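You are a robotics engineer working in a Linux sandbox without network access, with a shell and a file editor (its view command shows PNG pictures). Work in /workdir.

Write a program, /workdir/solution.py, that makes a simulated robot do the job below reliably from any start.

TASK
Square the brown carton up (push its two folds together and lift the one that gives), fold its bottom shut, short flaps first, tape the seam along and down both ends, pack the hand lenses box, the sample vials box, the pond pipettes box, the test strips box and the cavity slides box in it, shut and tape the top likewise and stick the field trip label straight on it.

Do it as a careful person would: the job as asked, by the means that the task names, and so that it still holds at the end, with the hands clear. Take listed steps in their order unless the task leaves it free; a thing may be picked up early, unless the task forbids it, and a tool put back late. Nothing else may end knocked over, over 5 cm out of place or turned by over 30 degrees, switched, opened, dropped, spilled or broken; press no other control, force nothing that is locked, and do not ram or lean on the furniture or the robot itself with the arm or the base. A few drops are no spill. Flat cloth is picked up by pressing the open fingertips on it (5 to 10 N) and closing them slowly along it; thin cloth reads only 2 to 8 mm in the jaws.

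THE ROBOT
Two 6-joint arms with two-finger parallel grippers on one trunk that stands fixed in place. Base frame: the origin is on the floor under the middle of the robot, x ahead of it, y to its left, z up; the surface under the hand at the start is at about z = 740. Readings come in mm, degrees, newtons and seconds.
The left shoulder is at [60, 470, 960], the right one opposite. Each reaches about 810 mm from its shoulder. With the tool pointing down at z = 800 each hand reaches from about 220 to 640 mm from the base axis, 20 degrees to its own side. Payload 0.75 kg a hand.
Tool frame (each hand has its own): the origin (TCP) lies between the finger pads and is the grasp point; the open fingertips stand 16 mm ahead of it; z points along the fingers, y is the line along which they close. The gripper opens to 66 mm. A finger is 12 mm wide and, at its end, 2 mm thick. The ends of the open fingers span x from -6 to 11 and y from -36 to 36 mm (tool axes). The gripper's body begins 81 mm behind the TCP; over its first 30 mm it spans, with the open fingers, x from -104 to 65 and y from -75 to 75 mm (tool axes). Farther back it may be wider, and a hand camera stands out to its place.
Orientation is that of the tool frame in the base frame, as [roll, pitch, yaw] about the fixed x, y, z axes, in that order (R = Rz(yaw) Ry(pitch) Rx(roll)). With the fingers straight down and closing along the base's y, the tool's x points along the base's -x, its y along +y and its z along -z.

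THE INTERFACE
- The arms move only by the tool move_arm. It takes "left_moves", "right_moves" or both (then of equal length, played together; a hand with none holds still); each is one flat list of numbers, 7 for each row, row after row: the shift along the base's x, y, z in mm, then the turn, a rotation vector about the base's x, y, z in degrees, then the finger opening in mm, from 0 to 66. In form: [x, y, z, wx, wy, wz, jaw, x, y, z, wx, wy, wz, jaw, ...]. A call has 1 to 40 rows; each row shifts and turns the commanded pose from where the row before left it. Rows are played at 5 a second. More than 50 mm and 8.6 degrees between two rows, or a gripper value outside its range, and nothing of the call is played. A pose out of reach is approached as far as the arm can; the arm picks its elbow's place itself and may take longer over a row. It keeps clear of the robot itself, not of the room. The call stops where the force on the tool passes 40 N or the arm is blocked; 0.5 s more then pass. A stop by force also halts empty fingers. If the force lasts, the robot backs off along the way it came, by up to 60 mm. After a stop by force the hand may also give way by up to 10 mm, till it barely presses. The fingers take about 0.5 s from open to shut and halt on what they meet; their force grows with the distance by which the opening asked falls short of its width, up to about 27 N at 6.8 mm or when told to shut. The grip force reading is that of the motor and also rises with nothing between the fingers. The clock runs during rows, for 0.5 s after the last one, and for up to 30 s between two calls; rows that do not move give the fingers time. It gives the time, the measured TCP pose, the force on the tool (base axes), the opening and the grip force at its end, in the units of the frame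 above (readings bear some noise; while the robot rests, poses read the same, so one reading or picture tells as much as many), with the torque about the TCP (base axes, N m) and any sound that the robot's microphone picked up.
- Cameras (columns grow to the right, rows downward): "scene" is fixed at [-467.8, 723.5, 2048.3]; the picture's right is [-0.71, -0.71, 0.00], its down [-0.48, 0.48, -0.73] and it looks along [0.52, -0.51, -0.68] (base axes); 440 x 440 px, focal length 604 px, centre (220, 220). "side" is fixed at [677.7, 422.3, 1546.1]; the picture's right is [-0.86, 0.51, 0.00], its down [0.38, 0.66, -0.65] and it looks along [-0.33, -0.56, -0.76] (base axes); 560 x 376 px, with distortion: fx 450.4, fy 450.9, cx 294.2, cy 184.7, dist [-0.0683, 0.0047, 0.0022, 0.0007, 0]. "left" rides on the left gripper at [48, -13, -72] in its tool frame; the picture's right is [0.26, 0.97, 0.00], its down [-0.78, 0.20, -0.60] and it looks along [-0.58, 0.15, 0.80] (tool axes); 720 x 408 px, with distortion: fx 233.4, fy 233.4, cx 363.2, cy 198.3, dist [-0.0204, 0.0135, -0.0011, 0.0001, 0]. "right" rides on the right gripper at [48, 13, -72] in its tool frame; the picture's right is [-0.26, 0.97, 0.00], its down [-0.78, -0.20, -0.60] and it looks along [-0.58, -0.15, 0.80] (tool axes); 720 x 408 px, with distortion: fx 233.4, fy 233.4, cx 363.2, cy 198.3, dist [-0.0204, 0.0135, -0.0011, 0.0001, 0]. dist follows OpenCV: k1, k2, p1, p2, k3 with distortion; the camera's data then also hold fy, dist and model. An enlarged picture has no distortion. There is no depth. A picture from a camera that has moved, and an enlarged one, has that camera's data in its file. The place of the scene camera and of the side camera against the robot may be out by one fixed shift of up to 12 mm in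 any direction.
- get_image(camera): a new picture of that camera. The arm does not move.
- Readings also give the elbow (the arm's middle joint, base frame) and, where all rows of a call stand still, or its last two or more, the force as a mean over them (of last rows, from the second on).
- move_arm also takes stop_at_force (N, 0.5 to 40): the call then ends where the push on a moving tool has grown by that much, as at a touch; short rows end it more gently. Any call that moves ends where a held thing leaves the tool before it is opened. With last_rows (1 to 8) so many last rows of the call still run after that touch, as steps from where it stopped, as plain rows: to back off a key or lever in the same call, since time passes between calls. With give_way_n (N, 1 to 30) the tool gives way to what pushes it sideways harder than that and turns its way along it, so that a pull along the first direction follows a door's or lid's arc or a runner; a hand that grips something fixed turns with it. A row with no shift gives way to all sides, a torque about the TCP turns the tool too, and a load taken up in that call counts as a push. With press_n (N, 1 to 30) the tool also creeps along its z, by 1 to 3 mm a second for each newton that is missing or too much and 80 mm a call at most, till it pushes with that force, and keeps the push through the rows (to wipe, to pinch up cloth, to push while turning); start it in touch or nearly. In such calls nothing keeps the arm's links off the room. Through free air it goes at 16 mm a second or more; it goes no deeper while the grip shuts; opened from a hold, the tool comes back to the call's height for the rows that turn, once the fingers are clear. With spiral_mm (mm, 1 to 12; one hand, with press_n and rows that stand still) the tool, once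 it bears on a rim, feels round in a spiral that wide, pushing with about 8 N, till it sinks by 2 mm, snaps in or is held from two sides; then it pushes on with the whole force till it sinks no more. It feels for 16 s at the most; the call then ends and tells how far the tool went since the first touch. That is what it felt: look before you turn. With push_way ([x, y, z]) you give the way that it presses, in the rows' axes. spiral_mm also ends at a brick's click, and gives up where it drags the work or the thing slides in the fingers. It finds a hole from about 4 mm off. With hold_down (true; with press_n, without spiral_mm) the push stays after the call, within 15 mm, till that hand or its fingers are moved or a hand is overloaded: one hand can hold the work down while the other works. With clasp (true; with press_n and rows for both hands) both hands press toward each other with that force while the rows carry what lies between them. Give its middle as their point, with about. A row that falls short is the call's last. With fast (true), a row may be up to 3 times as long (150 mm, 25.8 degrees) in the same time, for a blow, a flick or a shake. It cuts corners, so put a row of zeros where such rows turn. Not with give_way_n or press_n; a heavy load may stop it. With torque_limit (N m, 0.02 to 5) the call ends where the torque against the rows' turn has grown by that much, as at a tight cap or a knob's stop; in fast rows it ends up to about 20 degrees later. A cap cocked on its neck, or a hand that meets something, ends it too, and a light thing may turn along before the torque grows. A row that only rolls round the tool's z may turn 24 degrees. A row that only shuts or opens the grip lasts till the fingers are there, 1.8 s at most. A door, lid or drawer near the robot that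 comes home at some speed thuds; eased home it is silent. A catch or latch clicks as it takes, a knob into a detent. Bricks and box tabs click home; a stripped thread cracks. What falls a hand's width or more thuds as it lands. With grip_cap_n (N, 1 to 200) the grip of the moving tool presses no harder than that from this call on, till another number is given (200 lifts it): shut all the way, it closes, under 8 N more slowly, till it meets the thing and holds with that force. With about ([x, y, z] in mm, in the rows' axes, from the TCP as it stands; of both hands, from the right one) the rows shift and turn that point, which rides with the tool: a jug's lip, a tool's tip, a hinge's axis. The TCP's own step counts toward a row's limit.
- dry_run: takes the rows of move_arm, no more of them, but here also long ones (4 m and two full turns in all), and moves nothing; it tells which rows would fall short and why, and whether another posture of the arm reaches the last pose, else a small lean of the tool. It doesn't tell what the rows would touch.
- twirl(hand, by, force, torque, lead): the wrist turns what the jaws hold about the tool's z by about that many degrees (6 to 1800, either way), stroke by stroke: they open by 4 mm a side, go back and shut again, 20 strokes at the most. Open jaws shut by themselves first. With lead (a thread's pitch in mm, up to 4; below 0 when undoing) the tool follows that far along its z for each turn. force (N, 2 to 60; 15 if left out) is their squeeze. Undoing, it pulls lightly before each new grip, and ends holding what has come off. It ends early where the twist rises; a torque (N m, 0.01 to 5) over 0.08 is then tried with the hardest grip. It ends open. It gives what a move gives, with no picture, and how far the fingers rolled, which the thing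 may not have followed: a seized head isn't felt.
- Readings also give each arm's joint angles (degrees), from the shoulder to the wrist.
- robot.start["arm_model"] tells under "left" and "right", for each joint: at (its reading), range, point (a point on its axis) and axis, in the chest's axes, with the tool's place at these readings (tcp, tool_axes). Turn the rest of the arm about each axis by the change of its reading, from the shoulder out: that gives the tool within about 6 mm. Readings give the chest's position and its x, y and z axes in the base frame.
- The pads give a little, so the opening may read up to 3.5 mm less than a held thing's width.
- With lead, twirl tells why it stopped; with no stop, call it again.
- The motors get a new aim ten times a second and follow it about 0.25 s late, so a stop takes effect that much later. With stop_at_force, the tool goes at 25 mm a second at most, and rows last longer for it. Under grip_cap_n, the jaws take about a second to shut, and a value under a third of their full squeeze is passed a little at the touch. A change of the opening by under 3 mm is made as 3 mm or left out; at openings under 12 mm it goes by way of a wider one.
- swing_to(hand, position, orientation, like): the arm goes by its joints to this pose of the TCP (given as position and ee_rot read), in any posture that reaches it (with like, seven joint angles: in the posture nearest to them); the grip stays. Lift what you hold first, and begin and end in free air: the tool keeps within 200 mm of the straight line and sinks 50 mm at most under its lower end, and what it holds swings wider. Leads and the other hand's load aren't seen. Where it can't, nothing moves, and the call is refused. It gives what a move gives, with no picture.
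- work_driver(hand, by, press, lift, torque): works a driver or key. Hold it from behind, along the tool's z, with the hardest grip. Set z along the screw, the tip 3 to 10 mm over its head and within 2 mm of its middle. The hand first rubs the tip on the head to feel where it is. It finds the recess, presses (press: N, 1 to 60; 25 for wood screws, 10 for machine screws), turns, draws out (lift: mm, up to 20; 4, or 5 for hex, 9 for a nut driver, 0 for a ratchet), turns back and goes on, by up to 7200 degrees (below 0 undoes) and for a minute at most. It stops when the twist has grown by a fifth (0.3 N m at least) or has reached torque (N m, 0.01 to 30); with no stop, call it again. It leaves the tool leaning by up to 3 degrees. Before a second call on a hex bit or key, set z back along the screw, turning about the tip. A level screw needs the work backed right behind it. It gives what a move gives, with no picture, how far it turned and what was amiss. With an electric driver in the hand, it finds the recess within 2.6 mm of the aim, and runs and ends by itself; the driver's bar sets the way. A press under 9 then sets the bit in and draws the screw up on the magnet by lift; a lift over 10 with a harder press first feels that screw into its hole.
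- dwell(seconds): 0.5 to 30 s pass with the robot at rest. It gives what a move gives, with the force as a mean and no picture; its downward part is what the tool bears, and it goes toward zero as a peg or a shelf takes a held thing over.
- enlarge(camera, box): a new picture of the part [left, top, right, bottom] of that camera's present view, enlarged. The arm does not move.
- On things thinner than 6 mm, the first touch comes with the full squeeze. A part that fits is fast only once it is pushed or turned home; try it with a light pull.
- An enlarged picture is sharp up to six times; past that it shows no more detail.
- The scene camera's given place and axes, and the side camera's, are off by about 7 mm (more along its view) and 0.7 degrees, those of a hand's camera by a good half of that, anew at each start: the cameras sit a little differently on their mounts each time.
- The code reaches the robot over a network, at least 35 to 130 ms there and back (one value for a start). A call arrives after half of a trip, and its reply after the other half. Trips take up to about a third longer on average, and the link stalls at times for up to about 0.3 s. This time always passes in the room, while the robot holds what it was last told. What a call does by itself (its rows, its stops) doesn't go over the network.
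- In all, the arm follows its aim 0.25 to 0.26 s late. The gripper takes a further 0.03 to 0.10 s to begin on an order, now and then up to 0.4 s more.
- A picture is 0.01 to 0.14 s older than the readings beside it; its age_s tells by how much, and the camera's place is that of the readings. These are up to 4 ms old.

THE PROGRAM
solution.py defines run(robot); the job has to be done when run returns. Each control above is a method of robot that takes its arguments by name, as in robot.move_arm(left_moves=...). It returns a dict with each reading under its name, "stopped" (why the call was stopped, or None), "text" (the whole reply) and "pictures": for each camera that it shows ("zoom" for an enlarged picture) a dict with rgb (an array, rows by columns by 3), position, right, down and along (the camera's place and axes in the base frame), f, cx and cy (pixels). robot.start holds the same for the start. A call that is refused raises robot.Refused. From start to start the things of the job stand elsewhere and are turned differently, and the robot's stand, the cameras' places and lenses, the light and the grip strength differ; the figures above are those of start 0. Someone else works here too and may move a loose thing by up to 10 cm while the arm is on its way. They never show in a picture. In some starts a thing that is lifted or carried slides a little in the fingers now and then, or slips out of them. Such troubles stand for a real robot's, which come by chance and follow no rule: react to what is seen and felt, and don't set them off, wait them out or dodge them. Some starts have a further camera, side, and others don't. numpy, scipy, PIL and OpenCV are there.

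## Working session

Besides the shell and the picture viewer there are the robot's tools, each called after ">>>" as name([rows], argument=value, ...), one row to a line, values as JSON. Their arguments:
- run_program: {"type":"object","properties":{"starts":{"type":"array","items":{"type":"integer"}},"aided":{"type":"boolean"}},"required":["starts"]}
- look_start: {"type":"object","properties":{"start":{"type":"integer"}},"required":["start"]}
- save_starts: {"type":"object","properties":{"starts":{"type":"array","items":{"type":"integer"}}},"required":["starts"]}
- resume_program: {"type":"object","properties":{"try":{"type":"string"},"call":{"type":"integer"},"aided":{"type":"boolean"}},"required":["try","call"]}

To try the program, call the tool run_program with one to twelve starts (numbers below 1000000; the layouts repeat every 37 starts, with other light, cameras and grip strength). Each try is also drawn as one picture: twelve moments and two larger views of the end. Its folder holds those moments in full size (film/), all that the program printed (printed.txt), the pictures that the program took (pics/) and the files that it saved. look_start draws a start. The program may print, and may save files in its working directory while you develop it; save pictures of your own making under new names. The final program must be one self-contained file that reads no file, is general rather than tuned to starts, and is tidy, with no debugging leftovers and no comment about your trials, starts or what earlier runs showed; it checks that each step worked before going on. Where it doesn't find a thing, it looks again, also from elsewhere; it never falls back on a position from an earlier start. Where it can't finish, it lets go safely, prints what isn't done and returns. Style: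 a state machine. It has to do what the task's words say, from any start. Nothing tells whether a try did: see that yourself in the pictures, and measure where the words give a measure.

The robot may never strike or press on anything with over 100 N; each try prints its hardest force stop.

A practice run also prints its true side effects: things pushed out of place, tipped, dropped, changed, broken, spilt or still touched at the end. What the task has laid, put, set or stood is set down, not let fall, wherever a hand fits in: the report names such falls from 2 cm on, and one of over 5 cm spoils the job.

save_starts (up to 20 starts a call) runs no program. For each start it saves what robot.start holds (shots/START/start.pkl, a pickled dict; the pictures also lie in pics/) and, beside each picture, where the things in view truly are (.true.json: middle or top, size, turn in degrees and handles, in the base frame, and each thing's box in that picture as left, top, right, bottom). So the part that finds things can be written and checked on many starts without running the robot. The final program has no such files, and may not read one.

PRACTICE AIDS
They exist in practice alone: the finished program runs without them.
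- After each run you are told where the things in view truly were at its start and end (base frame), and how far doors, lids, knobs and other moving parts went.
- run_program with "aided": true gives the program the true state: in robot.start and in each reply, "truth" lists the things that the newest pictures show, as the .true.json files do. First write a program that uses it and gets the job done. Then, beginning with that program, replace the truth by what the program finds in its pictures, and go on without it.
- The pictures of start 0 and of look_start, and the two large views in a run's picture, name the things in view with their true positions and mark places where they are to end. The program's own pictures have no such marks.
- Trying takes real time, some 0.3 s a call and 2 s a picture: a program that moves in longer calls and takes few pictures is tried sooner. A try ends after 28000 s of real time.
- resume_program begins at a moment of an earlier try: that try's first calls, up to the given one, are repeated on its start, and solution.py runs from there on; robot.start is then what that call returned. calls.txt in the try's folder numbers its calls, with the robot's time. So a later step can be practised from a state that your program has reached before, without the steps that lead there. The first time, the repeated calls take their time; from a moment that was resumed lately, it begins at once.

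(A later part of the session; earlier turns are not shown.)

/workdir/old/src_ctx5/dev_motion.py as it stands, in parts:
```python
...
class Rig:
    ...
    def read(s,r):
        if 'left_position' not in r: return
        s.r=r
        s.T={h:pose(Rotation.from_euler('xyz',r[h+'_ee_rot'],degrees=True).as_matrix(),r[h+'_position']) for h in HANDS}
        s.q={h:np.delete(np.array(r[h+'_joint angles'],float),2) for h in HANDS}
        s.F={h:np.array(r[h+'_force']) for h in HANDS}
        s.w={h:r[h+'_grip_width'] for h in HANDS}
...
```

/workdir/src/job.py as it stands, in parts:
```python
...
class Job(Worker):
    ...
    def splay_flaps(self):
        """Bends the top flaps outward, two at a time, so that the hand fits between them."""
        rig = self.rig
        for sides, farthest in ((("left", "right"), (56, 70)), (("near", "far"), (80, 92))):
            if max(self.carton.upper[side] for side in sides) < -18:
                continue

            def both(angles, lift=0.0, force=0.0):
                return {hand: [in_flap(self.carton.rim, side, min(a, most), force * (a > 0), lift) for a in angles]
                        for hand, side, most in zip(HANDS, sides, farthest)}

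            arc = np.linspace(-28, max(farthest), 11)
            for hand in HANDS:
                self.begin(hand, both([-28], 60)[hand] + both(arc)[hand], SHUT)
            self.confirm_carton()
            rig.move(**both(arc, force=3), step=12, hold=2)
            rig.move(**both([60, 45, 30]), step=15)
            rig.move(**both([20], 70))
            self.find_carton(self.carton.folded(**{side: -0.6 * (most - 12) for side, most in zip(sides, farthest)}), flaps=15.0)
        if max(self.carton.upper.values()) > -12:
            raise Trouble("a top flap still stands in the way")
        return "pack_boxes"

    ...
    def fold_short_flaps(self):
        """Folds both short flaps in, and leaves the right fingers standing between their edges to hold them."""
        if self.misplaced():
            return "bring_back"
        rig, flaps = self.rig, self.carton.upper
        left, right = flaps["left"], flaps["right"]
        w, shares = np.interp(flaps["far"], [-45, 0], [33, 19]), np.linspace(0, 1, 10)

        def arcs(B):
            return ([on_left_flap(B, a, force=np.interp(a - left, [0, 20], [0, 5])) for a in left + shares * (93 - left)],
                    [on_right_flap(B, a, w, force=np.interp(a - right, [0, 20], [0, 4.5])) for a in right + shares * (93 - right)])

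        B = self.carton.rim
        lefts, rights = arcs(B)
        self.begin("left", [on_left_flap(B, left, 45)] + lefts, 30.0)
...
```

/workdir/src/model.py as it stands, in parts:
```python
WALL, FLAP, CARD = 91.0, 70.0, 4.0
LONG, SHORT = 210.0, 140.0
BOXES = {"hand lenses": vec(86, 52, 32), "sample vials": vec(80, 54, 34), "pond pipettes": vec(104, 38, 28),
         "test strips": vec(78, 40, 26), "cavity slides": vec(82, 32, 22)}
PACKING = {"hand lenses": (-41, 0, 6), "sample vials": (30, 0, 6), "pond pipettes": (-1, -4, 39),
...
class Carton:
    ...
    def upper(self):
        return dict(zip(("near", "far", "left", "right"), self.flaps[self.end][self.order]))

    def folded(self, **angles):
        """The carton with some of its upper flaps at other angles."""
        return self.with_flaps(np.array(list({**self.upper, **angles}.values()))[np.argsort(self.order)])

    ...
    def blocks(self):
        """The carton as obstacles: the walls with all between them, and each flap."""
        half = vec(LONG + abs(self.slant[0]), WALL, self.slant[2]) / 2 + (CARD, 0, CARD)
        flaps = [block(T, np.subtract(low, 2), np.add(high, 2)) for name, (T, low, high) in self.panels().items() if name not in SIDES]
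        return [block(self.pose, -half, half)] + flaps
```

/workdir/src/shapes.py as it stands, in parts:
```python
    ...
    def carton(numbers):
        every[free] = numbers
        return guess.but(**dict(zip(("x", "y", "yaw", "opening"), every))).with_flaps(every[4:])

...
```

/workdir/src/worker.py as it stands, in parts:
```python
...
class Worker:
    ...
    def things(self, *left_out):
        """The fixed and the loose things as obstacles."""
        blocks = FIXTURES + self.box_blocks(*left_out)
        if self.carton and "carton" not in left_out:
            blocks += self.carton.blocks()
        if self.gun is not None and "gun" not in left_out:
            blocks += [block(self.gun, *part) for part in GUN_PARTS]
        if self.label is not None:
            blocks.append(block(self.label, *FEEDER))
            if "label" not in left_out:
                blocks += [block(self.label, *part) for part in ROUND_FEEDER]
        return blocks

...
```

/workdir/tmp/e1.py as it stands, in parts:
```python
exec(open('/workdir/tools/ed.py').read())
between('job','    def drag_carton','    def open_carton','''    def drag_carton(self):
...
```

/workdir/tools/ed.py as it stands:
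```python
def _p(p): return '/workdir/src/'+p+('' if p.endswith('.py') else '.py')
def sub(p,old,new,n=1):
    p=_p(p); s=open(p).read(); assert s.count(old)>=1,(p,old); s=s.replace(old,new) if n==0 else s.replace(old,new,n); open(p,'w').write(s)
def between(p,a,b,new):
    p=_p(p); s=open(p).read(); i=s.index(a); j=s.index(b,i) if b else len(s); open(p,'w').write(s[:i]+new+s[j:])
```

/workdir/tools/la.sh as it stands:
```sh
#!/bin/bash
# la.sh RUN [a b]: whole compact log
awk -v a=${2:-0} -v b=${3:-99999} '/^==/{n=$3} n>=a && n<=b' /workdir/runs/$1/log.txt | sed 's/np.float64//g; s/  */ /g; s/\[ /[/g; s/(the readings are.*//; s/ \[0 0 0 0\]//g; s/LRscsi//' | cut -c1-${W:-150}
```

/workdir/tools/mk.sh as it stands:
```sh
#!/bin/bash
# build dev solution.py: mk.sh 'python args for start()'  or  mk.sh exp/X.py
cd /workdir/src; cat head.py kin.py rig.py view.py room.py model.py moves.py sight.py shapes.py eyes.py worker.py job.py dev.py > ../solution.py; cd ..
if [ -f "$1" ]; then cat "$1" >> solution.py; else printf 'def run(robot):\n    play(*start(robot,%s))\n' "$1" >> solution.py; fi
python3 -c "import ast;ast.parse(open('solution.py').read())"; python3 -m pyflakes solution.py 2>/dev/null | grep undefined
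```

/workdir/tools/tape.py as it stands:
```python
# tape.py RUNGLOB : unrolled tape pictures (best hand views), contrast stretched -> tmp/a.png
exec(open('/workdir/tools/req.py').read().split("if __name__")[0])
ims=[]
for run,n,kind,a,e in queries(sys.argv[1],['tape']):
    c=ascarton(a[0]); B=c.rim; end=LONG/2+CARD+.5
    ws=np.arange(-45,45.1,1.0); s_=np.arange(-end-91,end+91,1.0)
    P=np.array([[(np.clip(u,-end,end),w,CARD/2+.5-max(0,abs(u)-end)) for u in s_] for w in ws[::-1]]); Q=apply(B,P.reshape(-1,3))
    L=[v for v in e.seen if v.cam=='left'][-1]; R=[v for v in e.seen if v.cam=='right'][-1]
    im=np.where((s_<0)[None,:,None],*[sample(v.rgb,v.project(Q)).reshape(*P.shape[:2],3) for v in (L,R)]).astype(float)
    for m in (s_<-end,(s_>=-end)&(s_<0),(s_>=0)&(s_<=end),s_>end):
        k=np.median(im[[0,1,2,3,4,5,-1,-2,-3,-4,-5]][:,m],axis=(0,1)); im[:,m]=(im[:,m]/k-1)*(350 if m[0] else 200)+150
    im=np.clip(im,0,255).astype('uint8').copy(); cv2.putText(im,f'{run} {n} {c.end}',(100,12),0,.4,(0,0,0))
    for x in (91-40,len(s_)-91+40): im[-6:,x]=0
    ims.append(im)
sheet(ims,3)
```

```bash
cd /workdir; cat src/shapes.py; cat src/eyes.py
```

```text
HERE = np.eye(4)


def level(x, y, yaw, z):
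    return pose(rot(Z, yaw), (x, y, z))


def disc(middle, radius, thickness):
    half = radius * vec(np.cos(np.pi / 12), np.sin(np.pi / 12), 0) + Z * thickness / 2
    return [block(pose(rot(Z, a), middle), -half, half) for a in range(0, 180, 30)]


def box_looks(size):
    """The coloured part of a box and its white stripe."""
    half = size / 2
    return [block(HERE, -half * (1, 0.56, 1), half)], [block(HERE, -half, half * (1, -0.56, 1))]


def panel_blocks(carton):
    return [block(*panel) for panel in carton.panels().values()]


GUN_HANDLE = [block(HERE, (-152, -30, -11), (-21, -6, 11)), block(HERE, (-152, -26, -15), (-21, -10, 15))]
GUN_PLATE = [block(HERE, (-37, -40, -30), (130, 29, -24)), block(HERE, (-37, -30, -25), (-19, -6, -13))]
GUN_HUB, GUN_ROLL = disc((38, 9, 25.5), 37, 1), disc((38, 9, 0), 54, 48)
LABEL_WHITE = [block(HERE, -LABEL_HALF, LABEL_HALF - 13 * Y)]
FEEDER_TOP = [block(HERE, (-60, -15, -1), (-36, 92, 1)), block(HERE, (36, -15, -1), (60, 92, 1)),
              block(HERE, (-60, 54, -1), (60, 92, 1))]
MAT_TOP = [block(HERE, (-150, -200, -0.5), (150, 200, 0.5))]
GUN_RESTS = (0, 0, 29), (180, 4, 26), (-90, 19.5, 50), (-90, -25, 79), (90, 6.5, 47)
GUN_LEVEL, LABEL_LEVEL = TABLE + 29.0, TABLE + 75.5


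def fit_level(views, looks, T, spread=(20, 20, 15, 1.0), reach=14.0, hiding=()):
    """Fits a thing that lies level near T. Its looks list a paint, blocks and hiding blocks for each part."""
    def shape(numbers):
        at = level(*numbers)
        return [(name, moved(own, at), moved(others, at) + list(hiding)) for name, own, others in looks]

    fit = Fit(views, shape, (*T[:2, 3], yaw_of(T), T[2, 3]), spread, reach, 5.0)
    fit.pose = level(*fit.numbers[:3], T[2, 3])
    return fit


def stripe_shows(views, name, size, T, hiding):
    """How well the pictures bear out the white stripe on the top of a box at T, and the coloured sides under it."""
    half, along = size / 2, np.linspace(-0.9, 0.9, 9)
    stripe = [(x, -0.78, 1) for x in along]
    sides = [(x, y, 0.7) for x in along for y in (-1, 1)] + [(x, -0.8, z) for x in (-1, 1) for z in (0, 0.3, 0.6)]
    hiding, score = [block(T, 0.5 - half, half - 0.5), *hiding], 0.0
    for colour, points, shown, missing in ((name, stripe, -1, 0), ("stripe", stripe, 1, -1), (name, sides, 0, -0.5)):
        share, weight = cover(views, colour, apply(T, half * points), hiding)
        score += weight @ (shown * share + missing * (1 - share))
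    return score


def fit_striped(views, name, size, T, hiding, trust=0.0):
    """Fits a box with a stripe on its upper face near T, either way round; trust favours the way that T has."""
    guesses = [level(*T[:2, 3], yaw_of(T) + turn, TABLE + size[2] / 2) for turn in (0, 180)]
    fits = [fit_level(views, [(name, *box_looks(size))], guess, hiding=hiding) for guess in guesses]
    scores = [stripe_shows(views, name, size, fit.pose, hiding) + 20 * fit.share for fit in fits]
    return fits[int(scores[1] > scores[0] + trust)]


def fit_tipped(views, name, T, hiding):
    """Fits a box that stands on a long side near T: on its plain back, or on its front, which has a stripe."""
    size = BOXES[name][[0, 2, 1]]
    solid = block(HERE, -size / 2, size / 2)
    on_back = fit_striped(views, name, size, T, hiding)
    on_back.pose = on_back.pose @ pose(rot(X, -90))
    on_front = fit_level(views, [(name, [solid], [])], level(*T[:2, 3], yaw_of(T), TABLE + size[2] / 2), hiding=hiding)
    faces = [apply(on_front.pose, [size / 2 * (x, y, z) for x in np.linspace(-0.8, 0.8, 9) for z in (-0.8, -0.4, 0, 0.4)])
             for y in (-1.02, 1.02)]
    shares = [cover(views, name, face, moved([solid], on_front.pose) + list(hiding)) for face in faces]
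    plain = [weight @ (share - 0.8) for share, weight in shares]
    on_front.pose = on_front.pose @ pose(rot(Z, 180 * (plain[0] > plain[1])) @ rot(X, 90))
    return max(on_back, on_front, key=lambda fit: fit.score)


def fit_box(views, name, T, hiding, trust=0.0):
    """Fits a box near T: lying flat, unless it shows clearly better as tipped."""
    flat = fit_striped(views, name, BOXES[name], T, hiding, trust)
    if flat.share > 0.92:
        return flat
    tipped = fit_tipped(views, name, fit_tipped(views, name, T, hiding).pose, hiding)
    if tipped.score > flat.score:
        flat = max(flat, fit_striped(views, name, BOXES[name], tipped.pose, hiding), key=lambda fit: fit.score)
    DEV["tipped"] = flat.share, flat.score, tipped.share, tipped.score  # dev
    return tipped if tipped.share > max(flat.share + 0.05, 0.72) and tipped.score > 1.2 * flat.score + 10 else flat


def search_box(views, name, low, high, taken=()):
    size = BOXES[name]
    own = [block(HERE, -size * (0.5, 0.42, 0.5), size * (0.5, 0.42, 0.5))]
    at, _ = search(views, [(name, TABLE + size[2] - 6, own, 1.0)], np.arange(0, 180, 10), low, high, taken=taken)
    return level(*at, TABLE + size[2] / 2)


GUN_LOOKS = [("red", GUN_HANDLE + GUN_HUB, GUN_ROLL)]
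LABEL_LOOKS = [("white", LABEL_WHITE, [])]


def search_gun(views, low, high):
    parts = [("red", GUN_LEVEL + 8, GUN_HANDLE, 1.0), ("red", GUN_LEVEL + 26, disc((38, 9, 0), 37, 1), 1.0)]
    return level(*search(views, parts, np.arange(-180, 180, 5), low, high, cell=6.0)[0], GUN_LEVEL)


def search_label(views, low, high):
    parts = [("white", LABEL_LEVEL, LABEL_WHITE, 1.0), ("dark", LABEL_LEVEL, FEEDER_TOP, 1.5)]
    return level(*search(views, parts, np.arange(-160, -19, 7), low, high)[0], LABEL_LEVEL)


def fit_carton(views, guess, reach=20.0, hiding=(), spread=(20, 20, 10), opening=0.0, flaps=(0, 0, 0, 0)):
    """Fits the carton's place and, as far as they are given a spread, its opening and its upper flaps."""
    spreads = np.array([*spread, opening, *flaps], float)
    free = spreads > 0
    every = np.array([guess.x, guess.y, guess.yaw, guess.opening, *guess.flaps[guess.end]])

    def carton(numbers):
        every[free] = numbers
        return guess.but(**dict(zip(("x", "y", "yaw", "opening"), every))).with_flaps(every[4:])

    fit = Fit(views, lambda numbers: [("card", panel_blocks(carton(numbers)), list(hiding))], every[free], spreads[free], reach)
    fit.carton = carton(fit.numbers)
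    return fit


def search_carton(views, guess, low, high, yaws):
    height = guess.pose[2, 3]
    corners = guess.but(x=0, y=0, yaw=0).corners()
    half = np.ptp(corners, axis=0) / 2 if guess.stance == "lying" else vec(LONG, SHORT, WALL) / 2 + CARD
    at, _ = search(views, [("card", height, [block(HERE, -half, half)], 1.0)], yaws, low, high, cell=8.0)
    return guess.but(**dict(zip(("x", "y", "yaw"), at)))


def likeliest_flaps(views, guess):
    """The carton with each upper flap at the angle at which its outline shows best."""
    def showing(carton, side):
        blocks = dict(zip(carton.panels(), panel_blocks(carton)))
        flap, score = list(blocks).index((side, carton.end)), 0.0
        for view in views:
            part, _, points, out = outline(view, list(blocks.values()), [], 7.0)
            if np.sum(part == flap) > 2:
                _, found, covered, _ = find_edges(view, "card", points[part == flap], out[part == flap], 7.0)
                score += found.sum() - 0.7 * np.sum(~found & ~covered)
        return score

    for k in (0, 2, 1, 3):
        angles = guess.flaps[guess.end]
        tried = [guess.with_flaps(np.where(np.arange(4) == k, a, angles)) for a in [angles[k], *range(-70, 91, 10)]]
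        scores = [showing(carton, SIDES[k]) for carton in tried]
        if max(scores) > scores[0] + 8:
            guess = tried[int(np.argmax(scores))]
    return guess


def gun_parts(G):
    """The looks of the gun at G from any side."""
    red, roll, plate = (moved(blocks, G) for blocks in (GUN_HANDLE + GUN_HUB, GUN_ROLL, GUN_PLATE))
    return [("red", red, roll + plate), ("tape", roll, red[:2] + plate)]


def fit_gun_in_hand(views, tool, guess, spread, reach):
    """Fits how the gun hangs in the jaws: its swing, its pitch, its twist and how far it has slid along and across."""
    return Fit(views, lambda numbers: gun_parts(tool @ gun_in_hand(*numbers)), guess, spread, reach, 4.0)


def fit_fallen_gun(views, low, high, hiding):
    """Finds the handle, and fits the gun to it, for each of the ways that it can come to rest."""
    handle, fits = [block(HERE, (-66, -13, -1), (66, 13, 1))], []
    for roll, pitch, height in GUN_RESTS:
        rest = pose(rot(Y, -pitch) @ rot(X, roll), height * Z)
        middle = apply(rest, (-86, -18, 0))
        rest = shifted(rest, -middle * (1, 1, 0))
        (x, y, yaw), _ = search(views, [("red", TABLE + middle[2], handle, 1.0)], np.arange(0, 180, 5), low, high, 6.0, hiding)
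        for turn in (0, 30, 150, 180, 210, 330):
            fits.append(fit_level(views, gun_parts(rest), level(x, y, yaw + turn, TABLE), (20, 20, 15, 2.0), 26.0, hiding))
            fits[-1].pose = fits[-1].pose @ rest
    DEV["fallen"] = fits  # dev
    return max(fits, key=lambda fit: fit.hits * fit.share)


def fit_box_in_hand(views, name, T):
    """Fits how far a held box has tipped and slid in the jaws from the pose T."""
    def shape(numbers):
        place = T @ pose(rot(Y, numbers[0]), numbers[1:])
        return [(name, *(moved(blocks, place) for blocks in box_looks(BOXES[name])))]

    return Fit(views, shape, np.zeros(4), (6, 10, 1.5, 4), 14.0, 4.0)


def fit_label_in_hand(views, T):
    """Fits how a held label is turned and shifted from the pose T, and how far it droops."""
    def slid(numbers):
        return placed(rot(Z, numbers[0]), LABEL_PINCH, LABEL_PINCH + (numbers[1], numbers[2], 0))

    def shape(numbers):
        drooping = placed(rot(X, -numbers[3]), LABEL_PINCH, LABEL_PINCH + numbers[4] * Z)
        return [("paper", moved(LABEL_WHITE, T @ slid(numbers) @ drooping), [])]

    fit = Fit(views, shape, (0, 0, 0, 6, 0), (3, 4, 4, 5, 2), 14.0, 4.0)
    fit.pose = T @ slid(fit.numbers)
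    return fit


def band_shows(view, points, across, hiding):
    """By how much a band along these points differs in colour from the card on both sides, as far as it is in sight."""
    spots = np.asarray(points)[:, None] + np.array([-43, -40, -37, -11, -7, 7, 11, 37, 40, 43])[:, None] * across
    pixels = view.project(spots)
    clear = view.sees(pixels) & (first_hit(view.eye, spots.reshape(-1, 3), hiding) > 0.999).reshape(spots.shape[:2])
    colours = np.log(sample(cv2.GaussianBlur(view.rgb, (0, 0), 1.0), pixels) + 8.0)
    rows = (clear & (colours[..., 0] - colours[..., 2] > 0.2)).all(1)
    if rows.sum() < len(points) / 2:
        return 0.0
    first, band, second = (part.mean((0, 1)) for part in np.split(colours[rows], [3, 7], axis=1))
    return min(np.linalg.norm(band - (first + share * (second - first))) for share in np.linspace(0, 1, 5))


ANYWHERE = {"carton": ((150, -450), (640, 100)), "box": ((170, -420), (760, 480)),
            "gun": ((220, -780), (620, -330)), "label": ((400, -300), (800, 200))}


def round_about(point, reach=150):
    return np.asarray(point[:2]) - reach, np.asarray(point[:2]) + reach


class Eyes:
    """Finds the things in the pictures that were last taken. A finder gives None for what does not show."""

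    def __init__(self, rig):
        self.rig, self.seen, self.casts, self.fixes = rig, [], {}, {}
        self.lenses = {camera: View(picture, rig.arms.get(camera)) for camera, picture in rig.robot.start["pictures"].items()}

    def look(self, camera, point=None, size=0.0):
        """A new picture: all of it, or a ball of this size round a point, enlarged. None if that is out of sight."""
        lens, box = self.lenses[camera], None
        if camera in HANDS:
            arm = self.rig.arms[camera]
            lens.read_joints = arm.read_joints
            lens.correct(arm.offsets, arm.mount)
        if point is not None:
            middle, radius = lens.project(point), max(size / 2 * lens.f / np.linalg.norm(point - lens.eye), 30)
            box = np.clip([*(middle - radius), *(middle + radius)], 0, (lens.width, lens.height) * 2)
            if min(box[2:] - box[:2]) < min(radius * 0.6, 100):
                return None
        view = self.rig.look(camera, None if camera in HANDS and (point is None or radius > 90) else box)
        view.cast, view.place = self.casts.get(camera, view.cast), self.fixes.get(camera, HERE) @ view.place
        return view

    def glance(self, point, size, keep=False):
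        """New pictures of a ball from all cameras whose places are known."""
        views = [self.look(camera, point, size) for camera in (*HANDS, *self.fixes)]
        self.seen = self.seen * keep + [view for view in views if view]

    def calibrate_hands(self):
        misses = calibrate(self.rig, self.seen)
        log("   cal", len(misses), np.median(misses), np.mean(misses < 1))  # dev
        if np.mean(misses < 1.0) < 0.6:
            raise Trouble("the hand cameras' pictures do not agree")
        for hand in HANDS:
            self.casts[hand] = colour_cast([view for view in self.seen if view.hand == hand])
        for view in self.seen:
            view.cast, view.paints = self.casts[view.hand], {}

    def calibrate_fixed(self, parts, points):
        """Finds the true places of the fixed cameras from known things, which lie round these points."""
        for camera, lens in self.lenses.items():
            views = [] if camera in HANDS else [view for point in points for view in [self.look(camera, point, 560)] if view]
            if not views:
                continue
            self.casts[camera] = colour_cast(views)
            for view in views:
                view.cast, view.doubt = self.casts[camera], 0.1

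            def error(numbers):
                return pose(from_rotvec(numbers[:3] / 20), lens.eye + numbers[3:]) @ pose(None, -lens.eye)

            def shape(numbers):
                return [(name, moved(own, error(numbers)), moved(hiding, error(numbers))) for name, own, hiding in parts]

            fit = Fit(views, shape, np.zeros(6), (14, 14, 14, 10, 10, 10), 55.0)
            log("   fixed", camera, fit.numbers, fit.hits, round(fit.share, 2), fit.doubts)  # dev
            if fit.hits > 150 and fit.share > 0.4:
                self.fixes[camera] = inverse(error(fit.numbers))

    def mat(self, carton):
        """The mat under the flat carton."""
        guesses = [level(carton.x + x, carton.y + 20, 0, MAT - 0.5) for x in range(-100, 101, 25)]
        fits = [fit_level(self.seen, [("dim", MAT_TOP, [])], T, (30, 30, 1, 0.3), 32, panel_blocks(carton)) for T in guesses]
        fit = self.first_good([max(fits, key=lambda fit: fit.hits)], 100, 0.18, 1.5)
        log("   mat", self.last.numbers, self.last.hits, self.last.share, sorted(f.hits for f in fits))  # dev
        return fit and fit.pose

    def first_good(self, fits, hits, share, doubt):
        """The first of these fits that has met enough of its outline to be sure of its place."""
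        for fit in fits:
            self.last = fit  # dev
            if fit.hits >= hits and fit.share >= share and fit.doubts[:3].max() <= doubt:
                return fit
        return None

    def carton(self, guess, anywhere=False, opening=4.0, flaps=8.0, share=0.55, doubt=1.6):
        """The carton near the guess; opening and flaps tell by how many degrees those may be out."""
        flaps *= guess.stance != "lying"
        how = dict(opening=opening * (guess.opening > 10 or opening > 10), flaps=np.full(4, flaps))

        def refined(fit):
            other = likeliest_flaps(self.seen, fit.carton) if flaps > 20 else fit.carton
            return fit if other is fit.carton else max(fit, fit_carton(self.seen, other, **how), key=lambda fit: fit.score)

        def fits():
            if not anywhere:
                yield refined(fit_carton(self.seen, guess, **how))
            yaws = np.arange(-150, -29, 5) if anywhere else guess.yaw + np.arange(-40, 41, 5)
            region = ANYWHERE["carton"] if anywhere else round_about((guess.x, guess.y))
            yield refined(fit_carton(self.seen, search_carton(self.seen, guess, *region, yaws), 32.0, **how))

        fit = self.first_good(fits(), 40, share, doubt)
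        return fit and fit.carton

    def box(self, name, guess, hiding):
        def fits():
            if guess is not None:
                yield fit_box(self.seen, name, guess, hiding, trust=3.0)
            taken = list(hiding)
            for region in ([] if guess is None else [round_about(guess[:2, 3])]) + [ANYWHERE["box"]] * 3:
                T = search_box(self.seen, name, *region, taken)
                yield fit_box(self.seen, name, T, hiding)
                taken.append(block(T, -BOXES[name] / 2, BOXES[name] / 2))

        fit = self.first_good(fits(), 25, 0.55, 2.5)
        return fit and fit.pose

    def level_thing(self, kind, guess):
        """The gun or the label as it lies."""
        looks, seek, spread = {"gun": (GUN_LOOKS, search_gun, 1.0), "label": (LABEL_LOOKS, search_label, 1.5)}[kind]

        def fits():
            if guess is not None:
                yield fit_level(self.seen, looks, guess, (20, 20, 15, spread))
            yield fit_level(self.seen, looks, seek(self.seen, *ANYWHERE[kind]), (20, 20, 15, spread))

        fit = self.first_good(fits(), 40, 0.25 if kind == "label" else 0.4, 2.0)
        return fit and (level(*fit.numbers) if kind == "label" else fit.pose)

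    def fallen_gun(self, hiding):
        fit = self.first_good([fit_fallen_gun(self.seen, (180, -900), (720, 60), hiding)], 120, 0.42, 2.0)
        return fit and fit.pose

    def gun_in_hand(self, guess, unsure=False):
        """The numbers of how the gun hangs in the right jaws."""
        tool = self.rig.right.pose
        self.glance(apply(tool, (20, 0, 100)), 380)
        doubts = ((12, 4, 2, 6, 3), 20.0) if unsure else ((3, 4, 1, 3, 1.5), 12.0)

        def best(cameras):
            views = [view for view in self.seen if view.hand in cameras]
            fit = fit_gun_in_hand(views, tool, guess, *doubts)
            for by in (-12, 12, -26, -42) if unsure else ():
                other = fit_gun_in_hand(views, tool, np.add(guess, (by, 0, 0, 0, 0)), *doubts)
                if other.hits > 1.25 * fit.hits:
                    fit = fit_gun_in_hand(views, tool, other.numbers, *doubts)
            return fit

        fit = self.first_good(map(best, (["right", None], ["right"])), 40, 0.35, 2.5)
        return fit and fit.numbers

    def box_in_hand(self, hand, name, held):
        """The tool's pose in the frame of the box that it holds, with what the box has slid."""
        view = self.look(hand)
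        self.seen = [view]
        fit = self.first_good([fit_box_in_hand(self.seen, name, view.tool @ inverse(held))], 15, 0.65, 4.0)
        return fit and shifted(held, -fit.numbers[1:])

    def label_in_hand(self, hand, pinch):
        """The tool's pose in the frame of the label that it holds."""
        tool = self.rig.arms[hand].pose
        fit = self.first_good([fit_label_in_hand([view for view in self.seen if view.hand != hand], tool @ inverse(pinch))],
                              25, 0.24, 3.0)
        return fit and inverse(fit.pose) @ tool

    def label_at(self, L):
        """The label, if it lies flat near L."""
        fit = self.first_good([fit_level(self.seen, LABEL_LOOKS, L, (12, 12, 8, 1.0))], 35, 0.27, 2.0)
        return fit and fit.pose

    def bare_places(self, carton):
        """Which parts of the seam show no tape."""
        B, end, top = carton.rim, LONG / 2 + CARD + 0.5, CARD / 2 + 0.5
        solid = [block(B, (1.5 - end, -SHORT / 2 - 3, -WALL), (end - 1.5, SHORT / 2 + 3, top - 1))]
        steps = np.linspace(-1, 1, 5)[:, None]
        stretches = [("the seam", vec(u, 0, top) + 8 * steps * X) for u in range(-90, 91, 10)]
        stretches += [(f"the {hand} wall", vec(SIDE[hand] * end, 0, z) + 4 * steps * Z) for hand in HANDS for z in (-14, -24, -34)]
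        shown = [max(band_shows(view, apply(B, points), B[:3, 1], solid) for view in self.seen) for _, points in stretches]
        log("   tape", *[round(100 * v) for v in shown])  # dev
        return sorted({name for (name, _), share in zip(stretches, shown) if share < 0.05})

    def box_shows(self, name, T):
        """Whether the top of a box is seen at T."""
        top = [(x, y, 1) for x in np.linspace(-0.8, 0.8, 9) for y in (-0.3, 0.1, 0.5, 0.8)]
        shares = [cover([view], name, apply(T, BOXES[name] / 2 * top)) for view in self.seen]
        log("   shows", name, *[np.sum(share * weight) / max(weight.sum(), 6) for share, weight in shares])  # dev
        return any(np.sum(share * weight) > 0.4 * max(weight.sum(), 6) for share, weight in shares)
```

```bash
cd /workdir; cat > tmp/e.py <<'E'
exec(open('/workdir/tools/ed.py').read())
sub('worker','''            blocks += self.carton.blocks()
''','''            blocks += self.carton.blocks()
            if self.carton.end == "top" and self.boxes:
                blocks += self.carton.folded(left=SPLAYED).blocks()
''')
sub('model','''LONG, SHORT = 210.0, 140.0
''','''LONG, SHORT = 210.0, 140.0
SPLAYED = -35.0  # The left top flap is seen edge-on or in glare, so the hands allow for it at this angle as well.
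''')
sub('job','''        left, right = flaps["left"], flaps["right"]
''','''        left, right = min(flaps["left"], SPLAYED) if self.carton.end == "top" else flaps["left"], flaps["right"]
''')
sub('job','''max(self.carton.upper.values()) > -12''','''max(self.carton.upper.values()) > -4''')
E
python3 tmp/e.py; cat tools/fakes.sh; cat tools/final.sh; cat src/main.py; grep -h "^ C .* up " runs/139_start*/log.txt | head -0; for r in 139_start57 139_start58 139_start63 139_start66; do tools/la.sh $r | grep -A3 "== fold_short_flaps" | grep " C .* up " | cut -c1-150; done; python3 tools/tape.py '139_start*'
```

```text
#!/bin/bash
cd /workdir; A=(${@:-$(seq 0 36)}); n=$((${#A[@]}/2))
(python3 tools/fake.py ${A[@]:0:$n} > tmp/f1.txt 2>&1 & python3 tools/fake.py ${A[@]:$n} > tmp/f2.txt 2>&1; wait); cat tmp/f1.txt tmp/f2.txt | grep -E "^[0-9 ]|Error" | cut -c1-170; cat tmp/f1.txt tmp/f2.txt | grep -c "job is done"
#!/bin/bash
# clean build
cd /workdir/src; cat head.py kin.py rig.py view.py room.py model.py moves.py sight.py shapes.py eyes.py worker.py job.py main.py | grep -v '# dev$' > ../solution.py; cd ..
python3 -c "import ast;ast.parse(open('solution.py').read())"; python3 -m pyflakes solution.py; wc -l solution.py


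def run(robot):
    rig = Rig(robot)
    Job(rig, Eyes(rig)).run()
 C #637  309 0.83 d0.8 up [355.9 -142.1 -90.5 88.1] [-33 -58 -27 -40] | err [4. 2.6 0. 0.6] [-29 -48 -28 -38] 
 C #645  247 0.84 d1.0 up [356.5 -142.8 -90.4 87.3] [-31 -41 100 101] | err [4.6 2. 0.1 -0.2] [-31 -48 105 99] 
 C #698  323 0.87 d0.8 up [353.7 -144.4 -89.8 86.2] [-30 -50 -27 -37] | err [-0.7 -0.5 0.1 -1.1] [-32 -47 -26 -37] 
 C #706  268 0.83 d1.0 up [354.2 -144.2 -88.6 87.1] [-31 -50 101 100] | err [-1.6 0.9 0.5 -0.2] [-31 -47 102 97] 
 C #602  290 0.77 d0.8 up [359.3 -147.1 -91.1 87.4] [-32 -49 -28 -40] | err [-0.2 -1. 0.5 0.2] [-32 -49 -28 -38] 
 C #610  179 0.82 d1.3 up [359.7 -148.3 -92.1 86.8] [-32 -48 100 100] | err [-0.4 -1.7 -0.7 -0.4] [-32 -49 106 98] 
 C #647  265 0.74 d0.8 up [365.6 -146.3 -92. 87.7] [-36 -53 -30 -43] | err [-0.7 0.8 0.7 -0.1] [-39 -52 -30 -40] 
 C #655  176 0.74 d1.2 up [367. -154.1 -91.4 88. ] [-39 -53 100 99] | err [-1.1 -3.7 0.6 0.2] [-39 -52 109 103] 
```

```bash
cd /workdir; tools/fakes.sh 2>&1 | tail
```

```text
7 pulled hand lenses [491.9  90.5]
37
```

View /workdir/tmp/a.png

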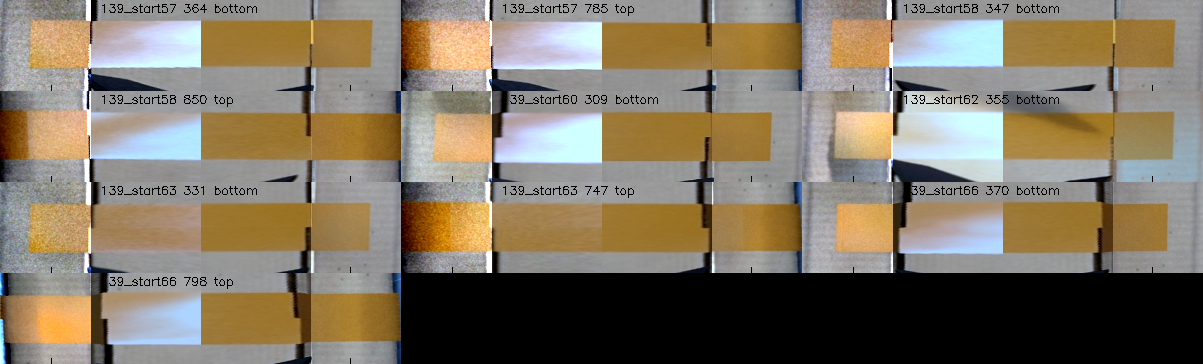

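```bash
cd /workdir; tools/mk.sh "halt=8,peek=1"
```

```text
(no output)
```

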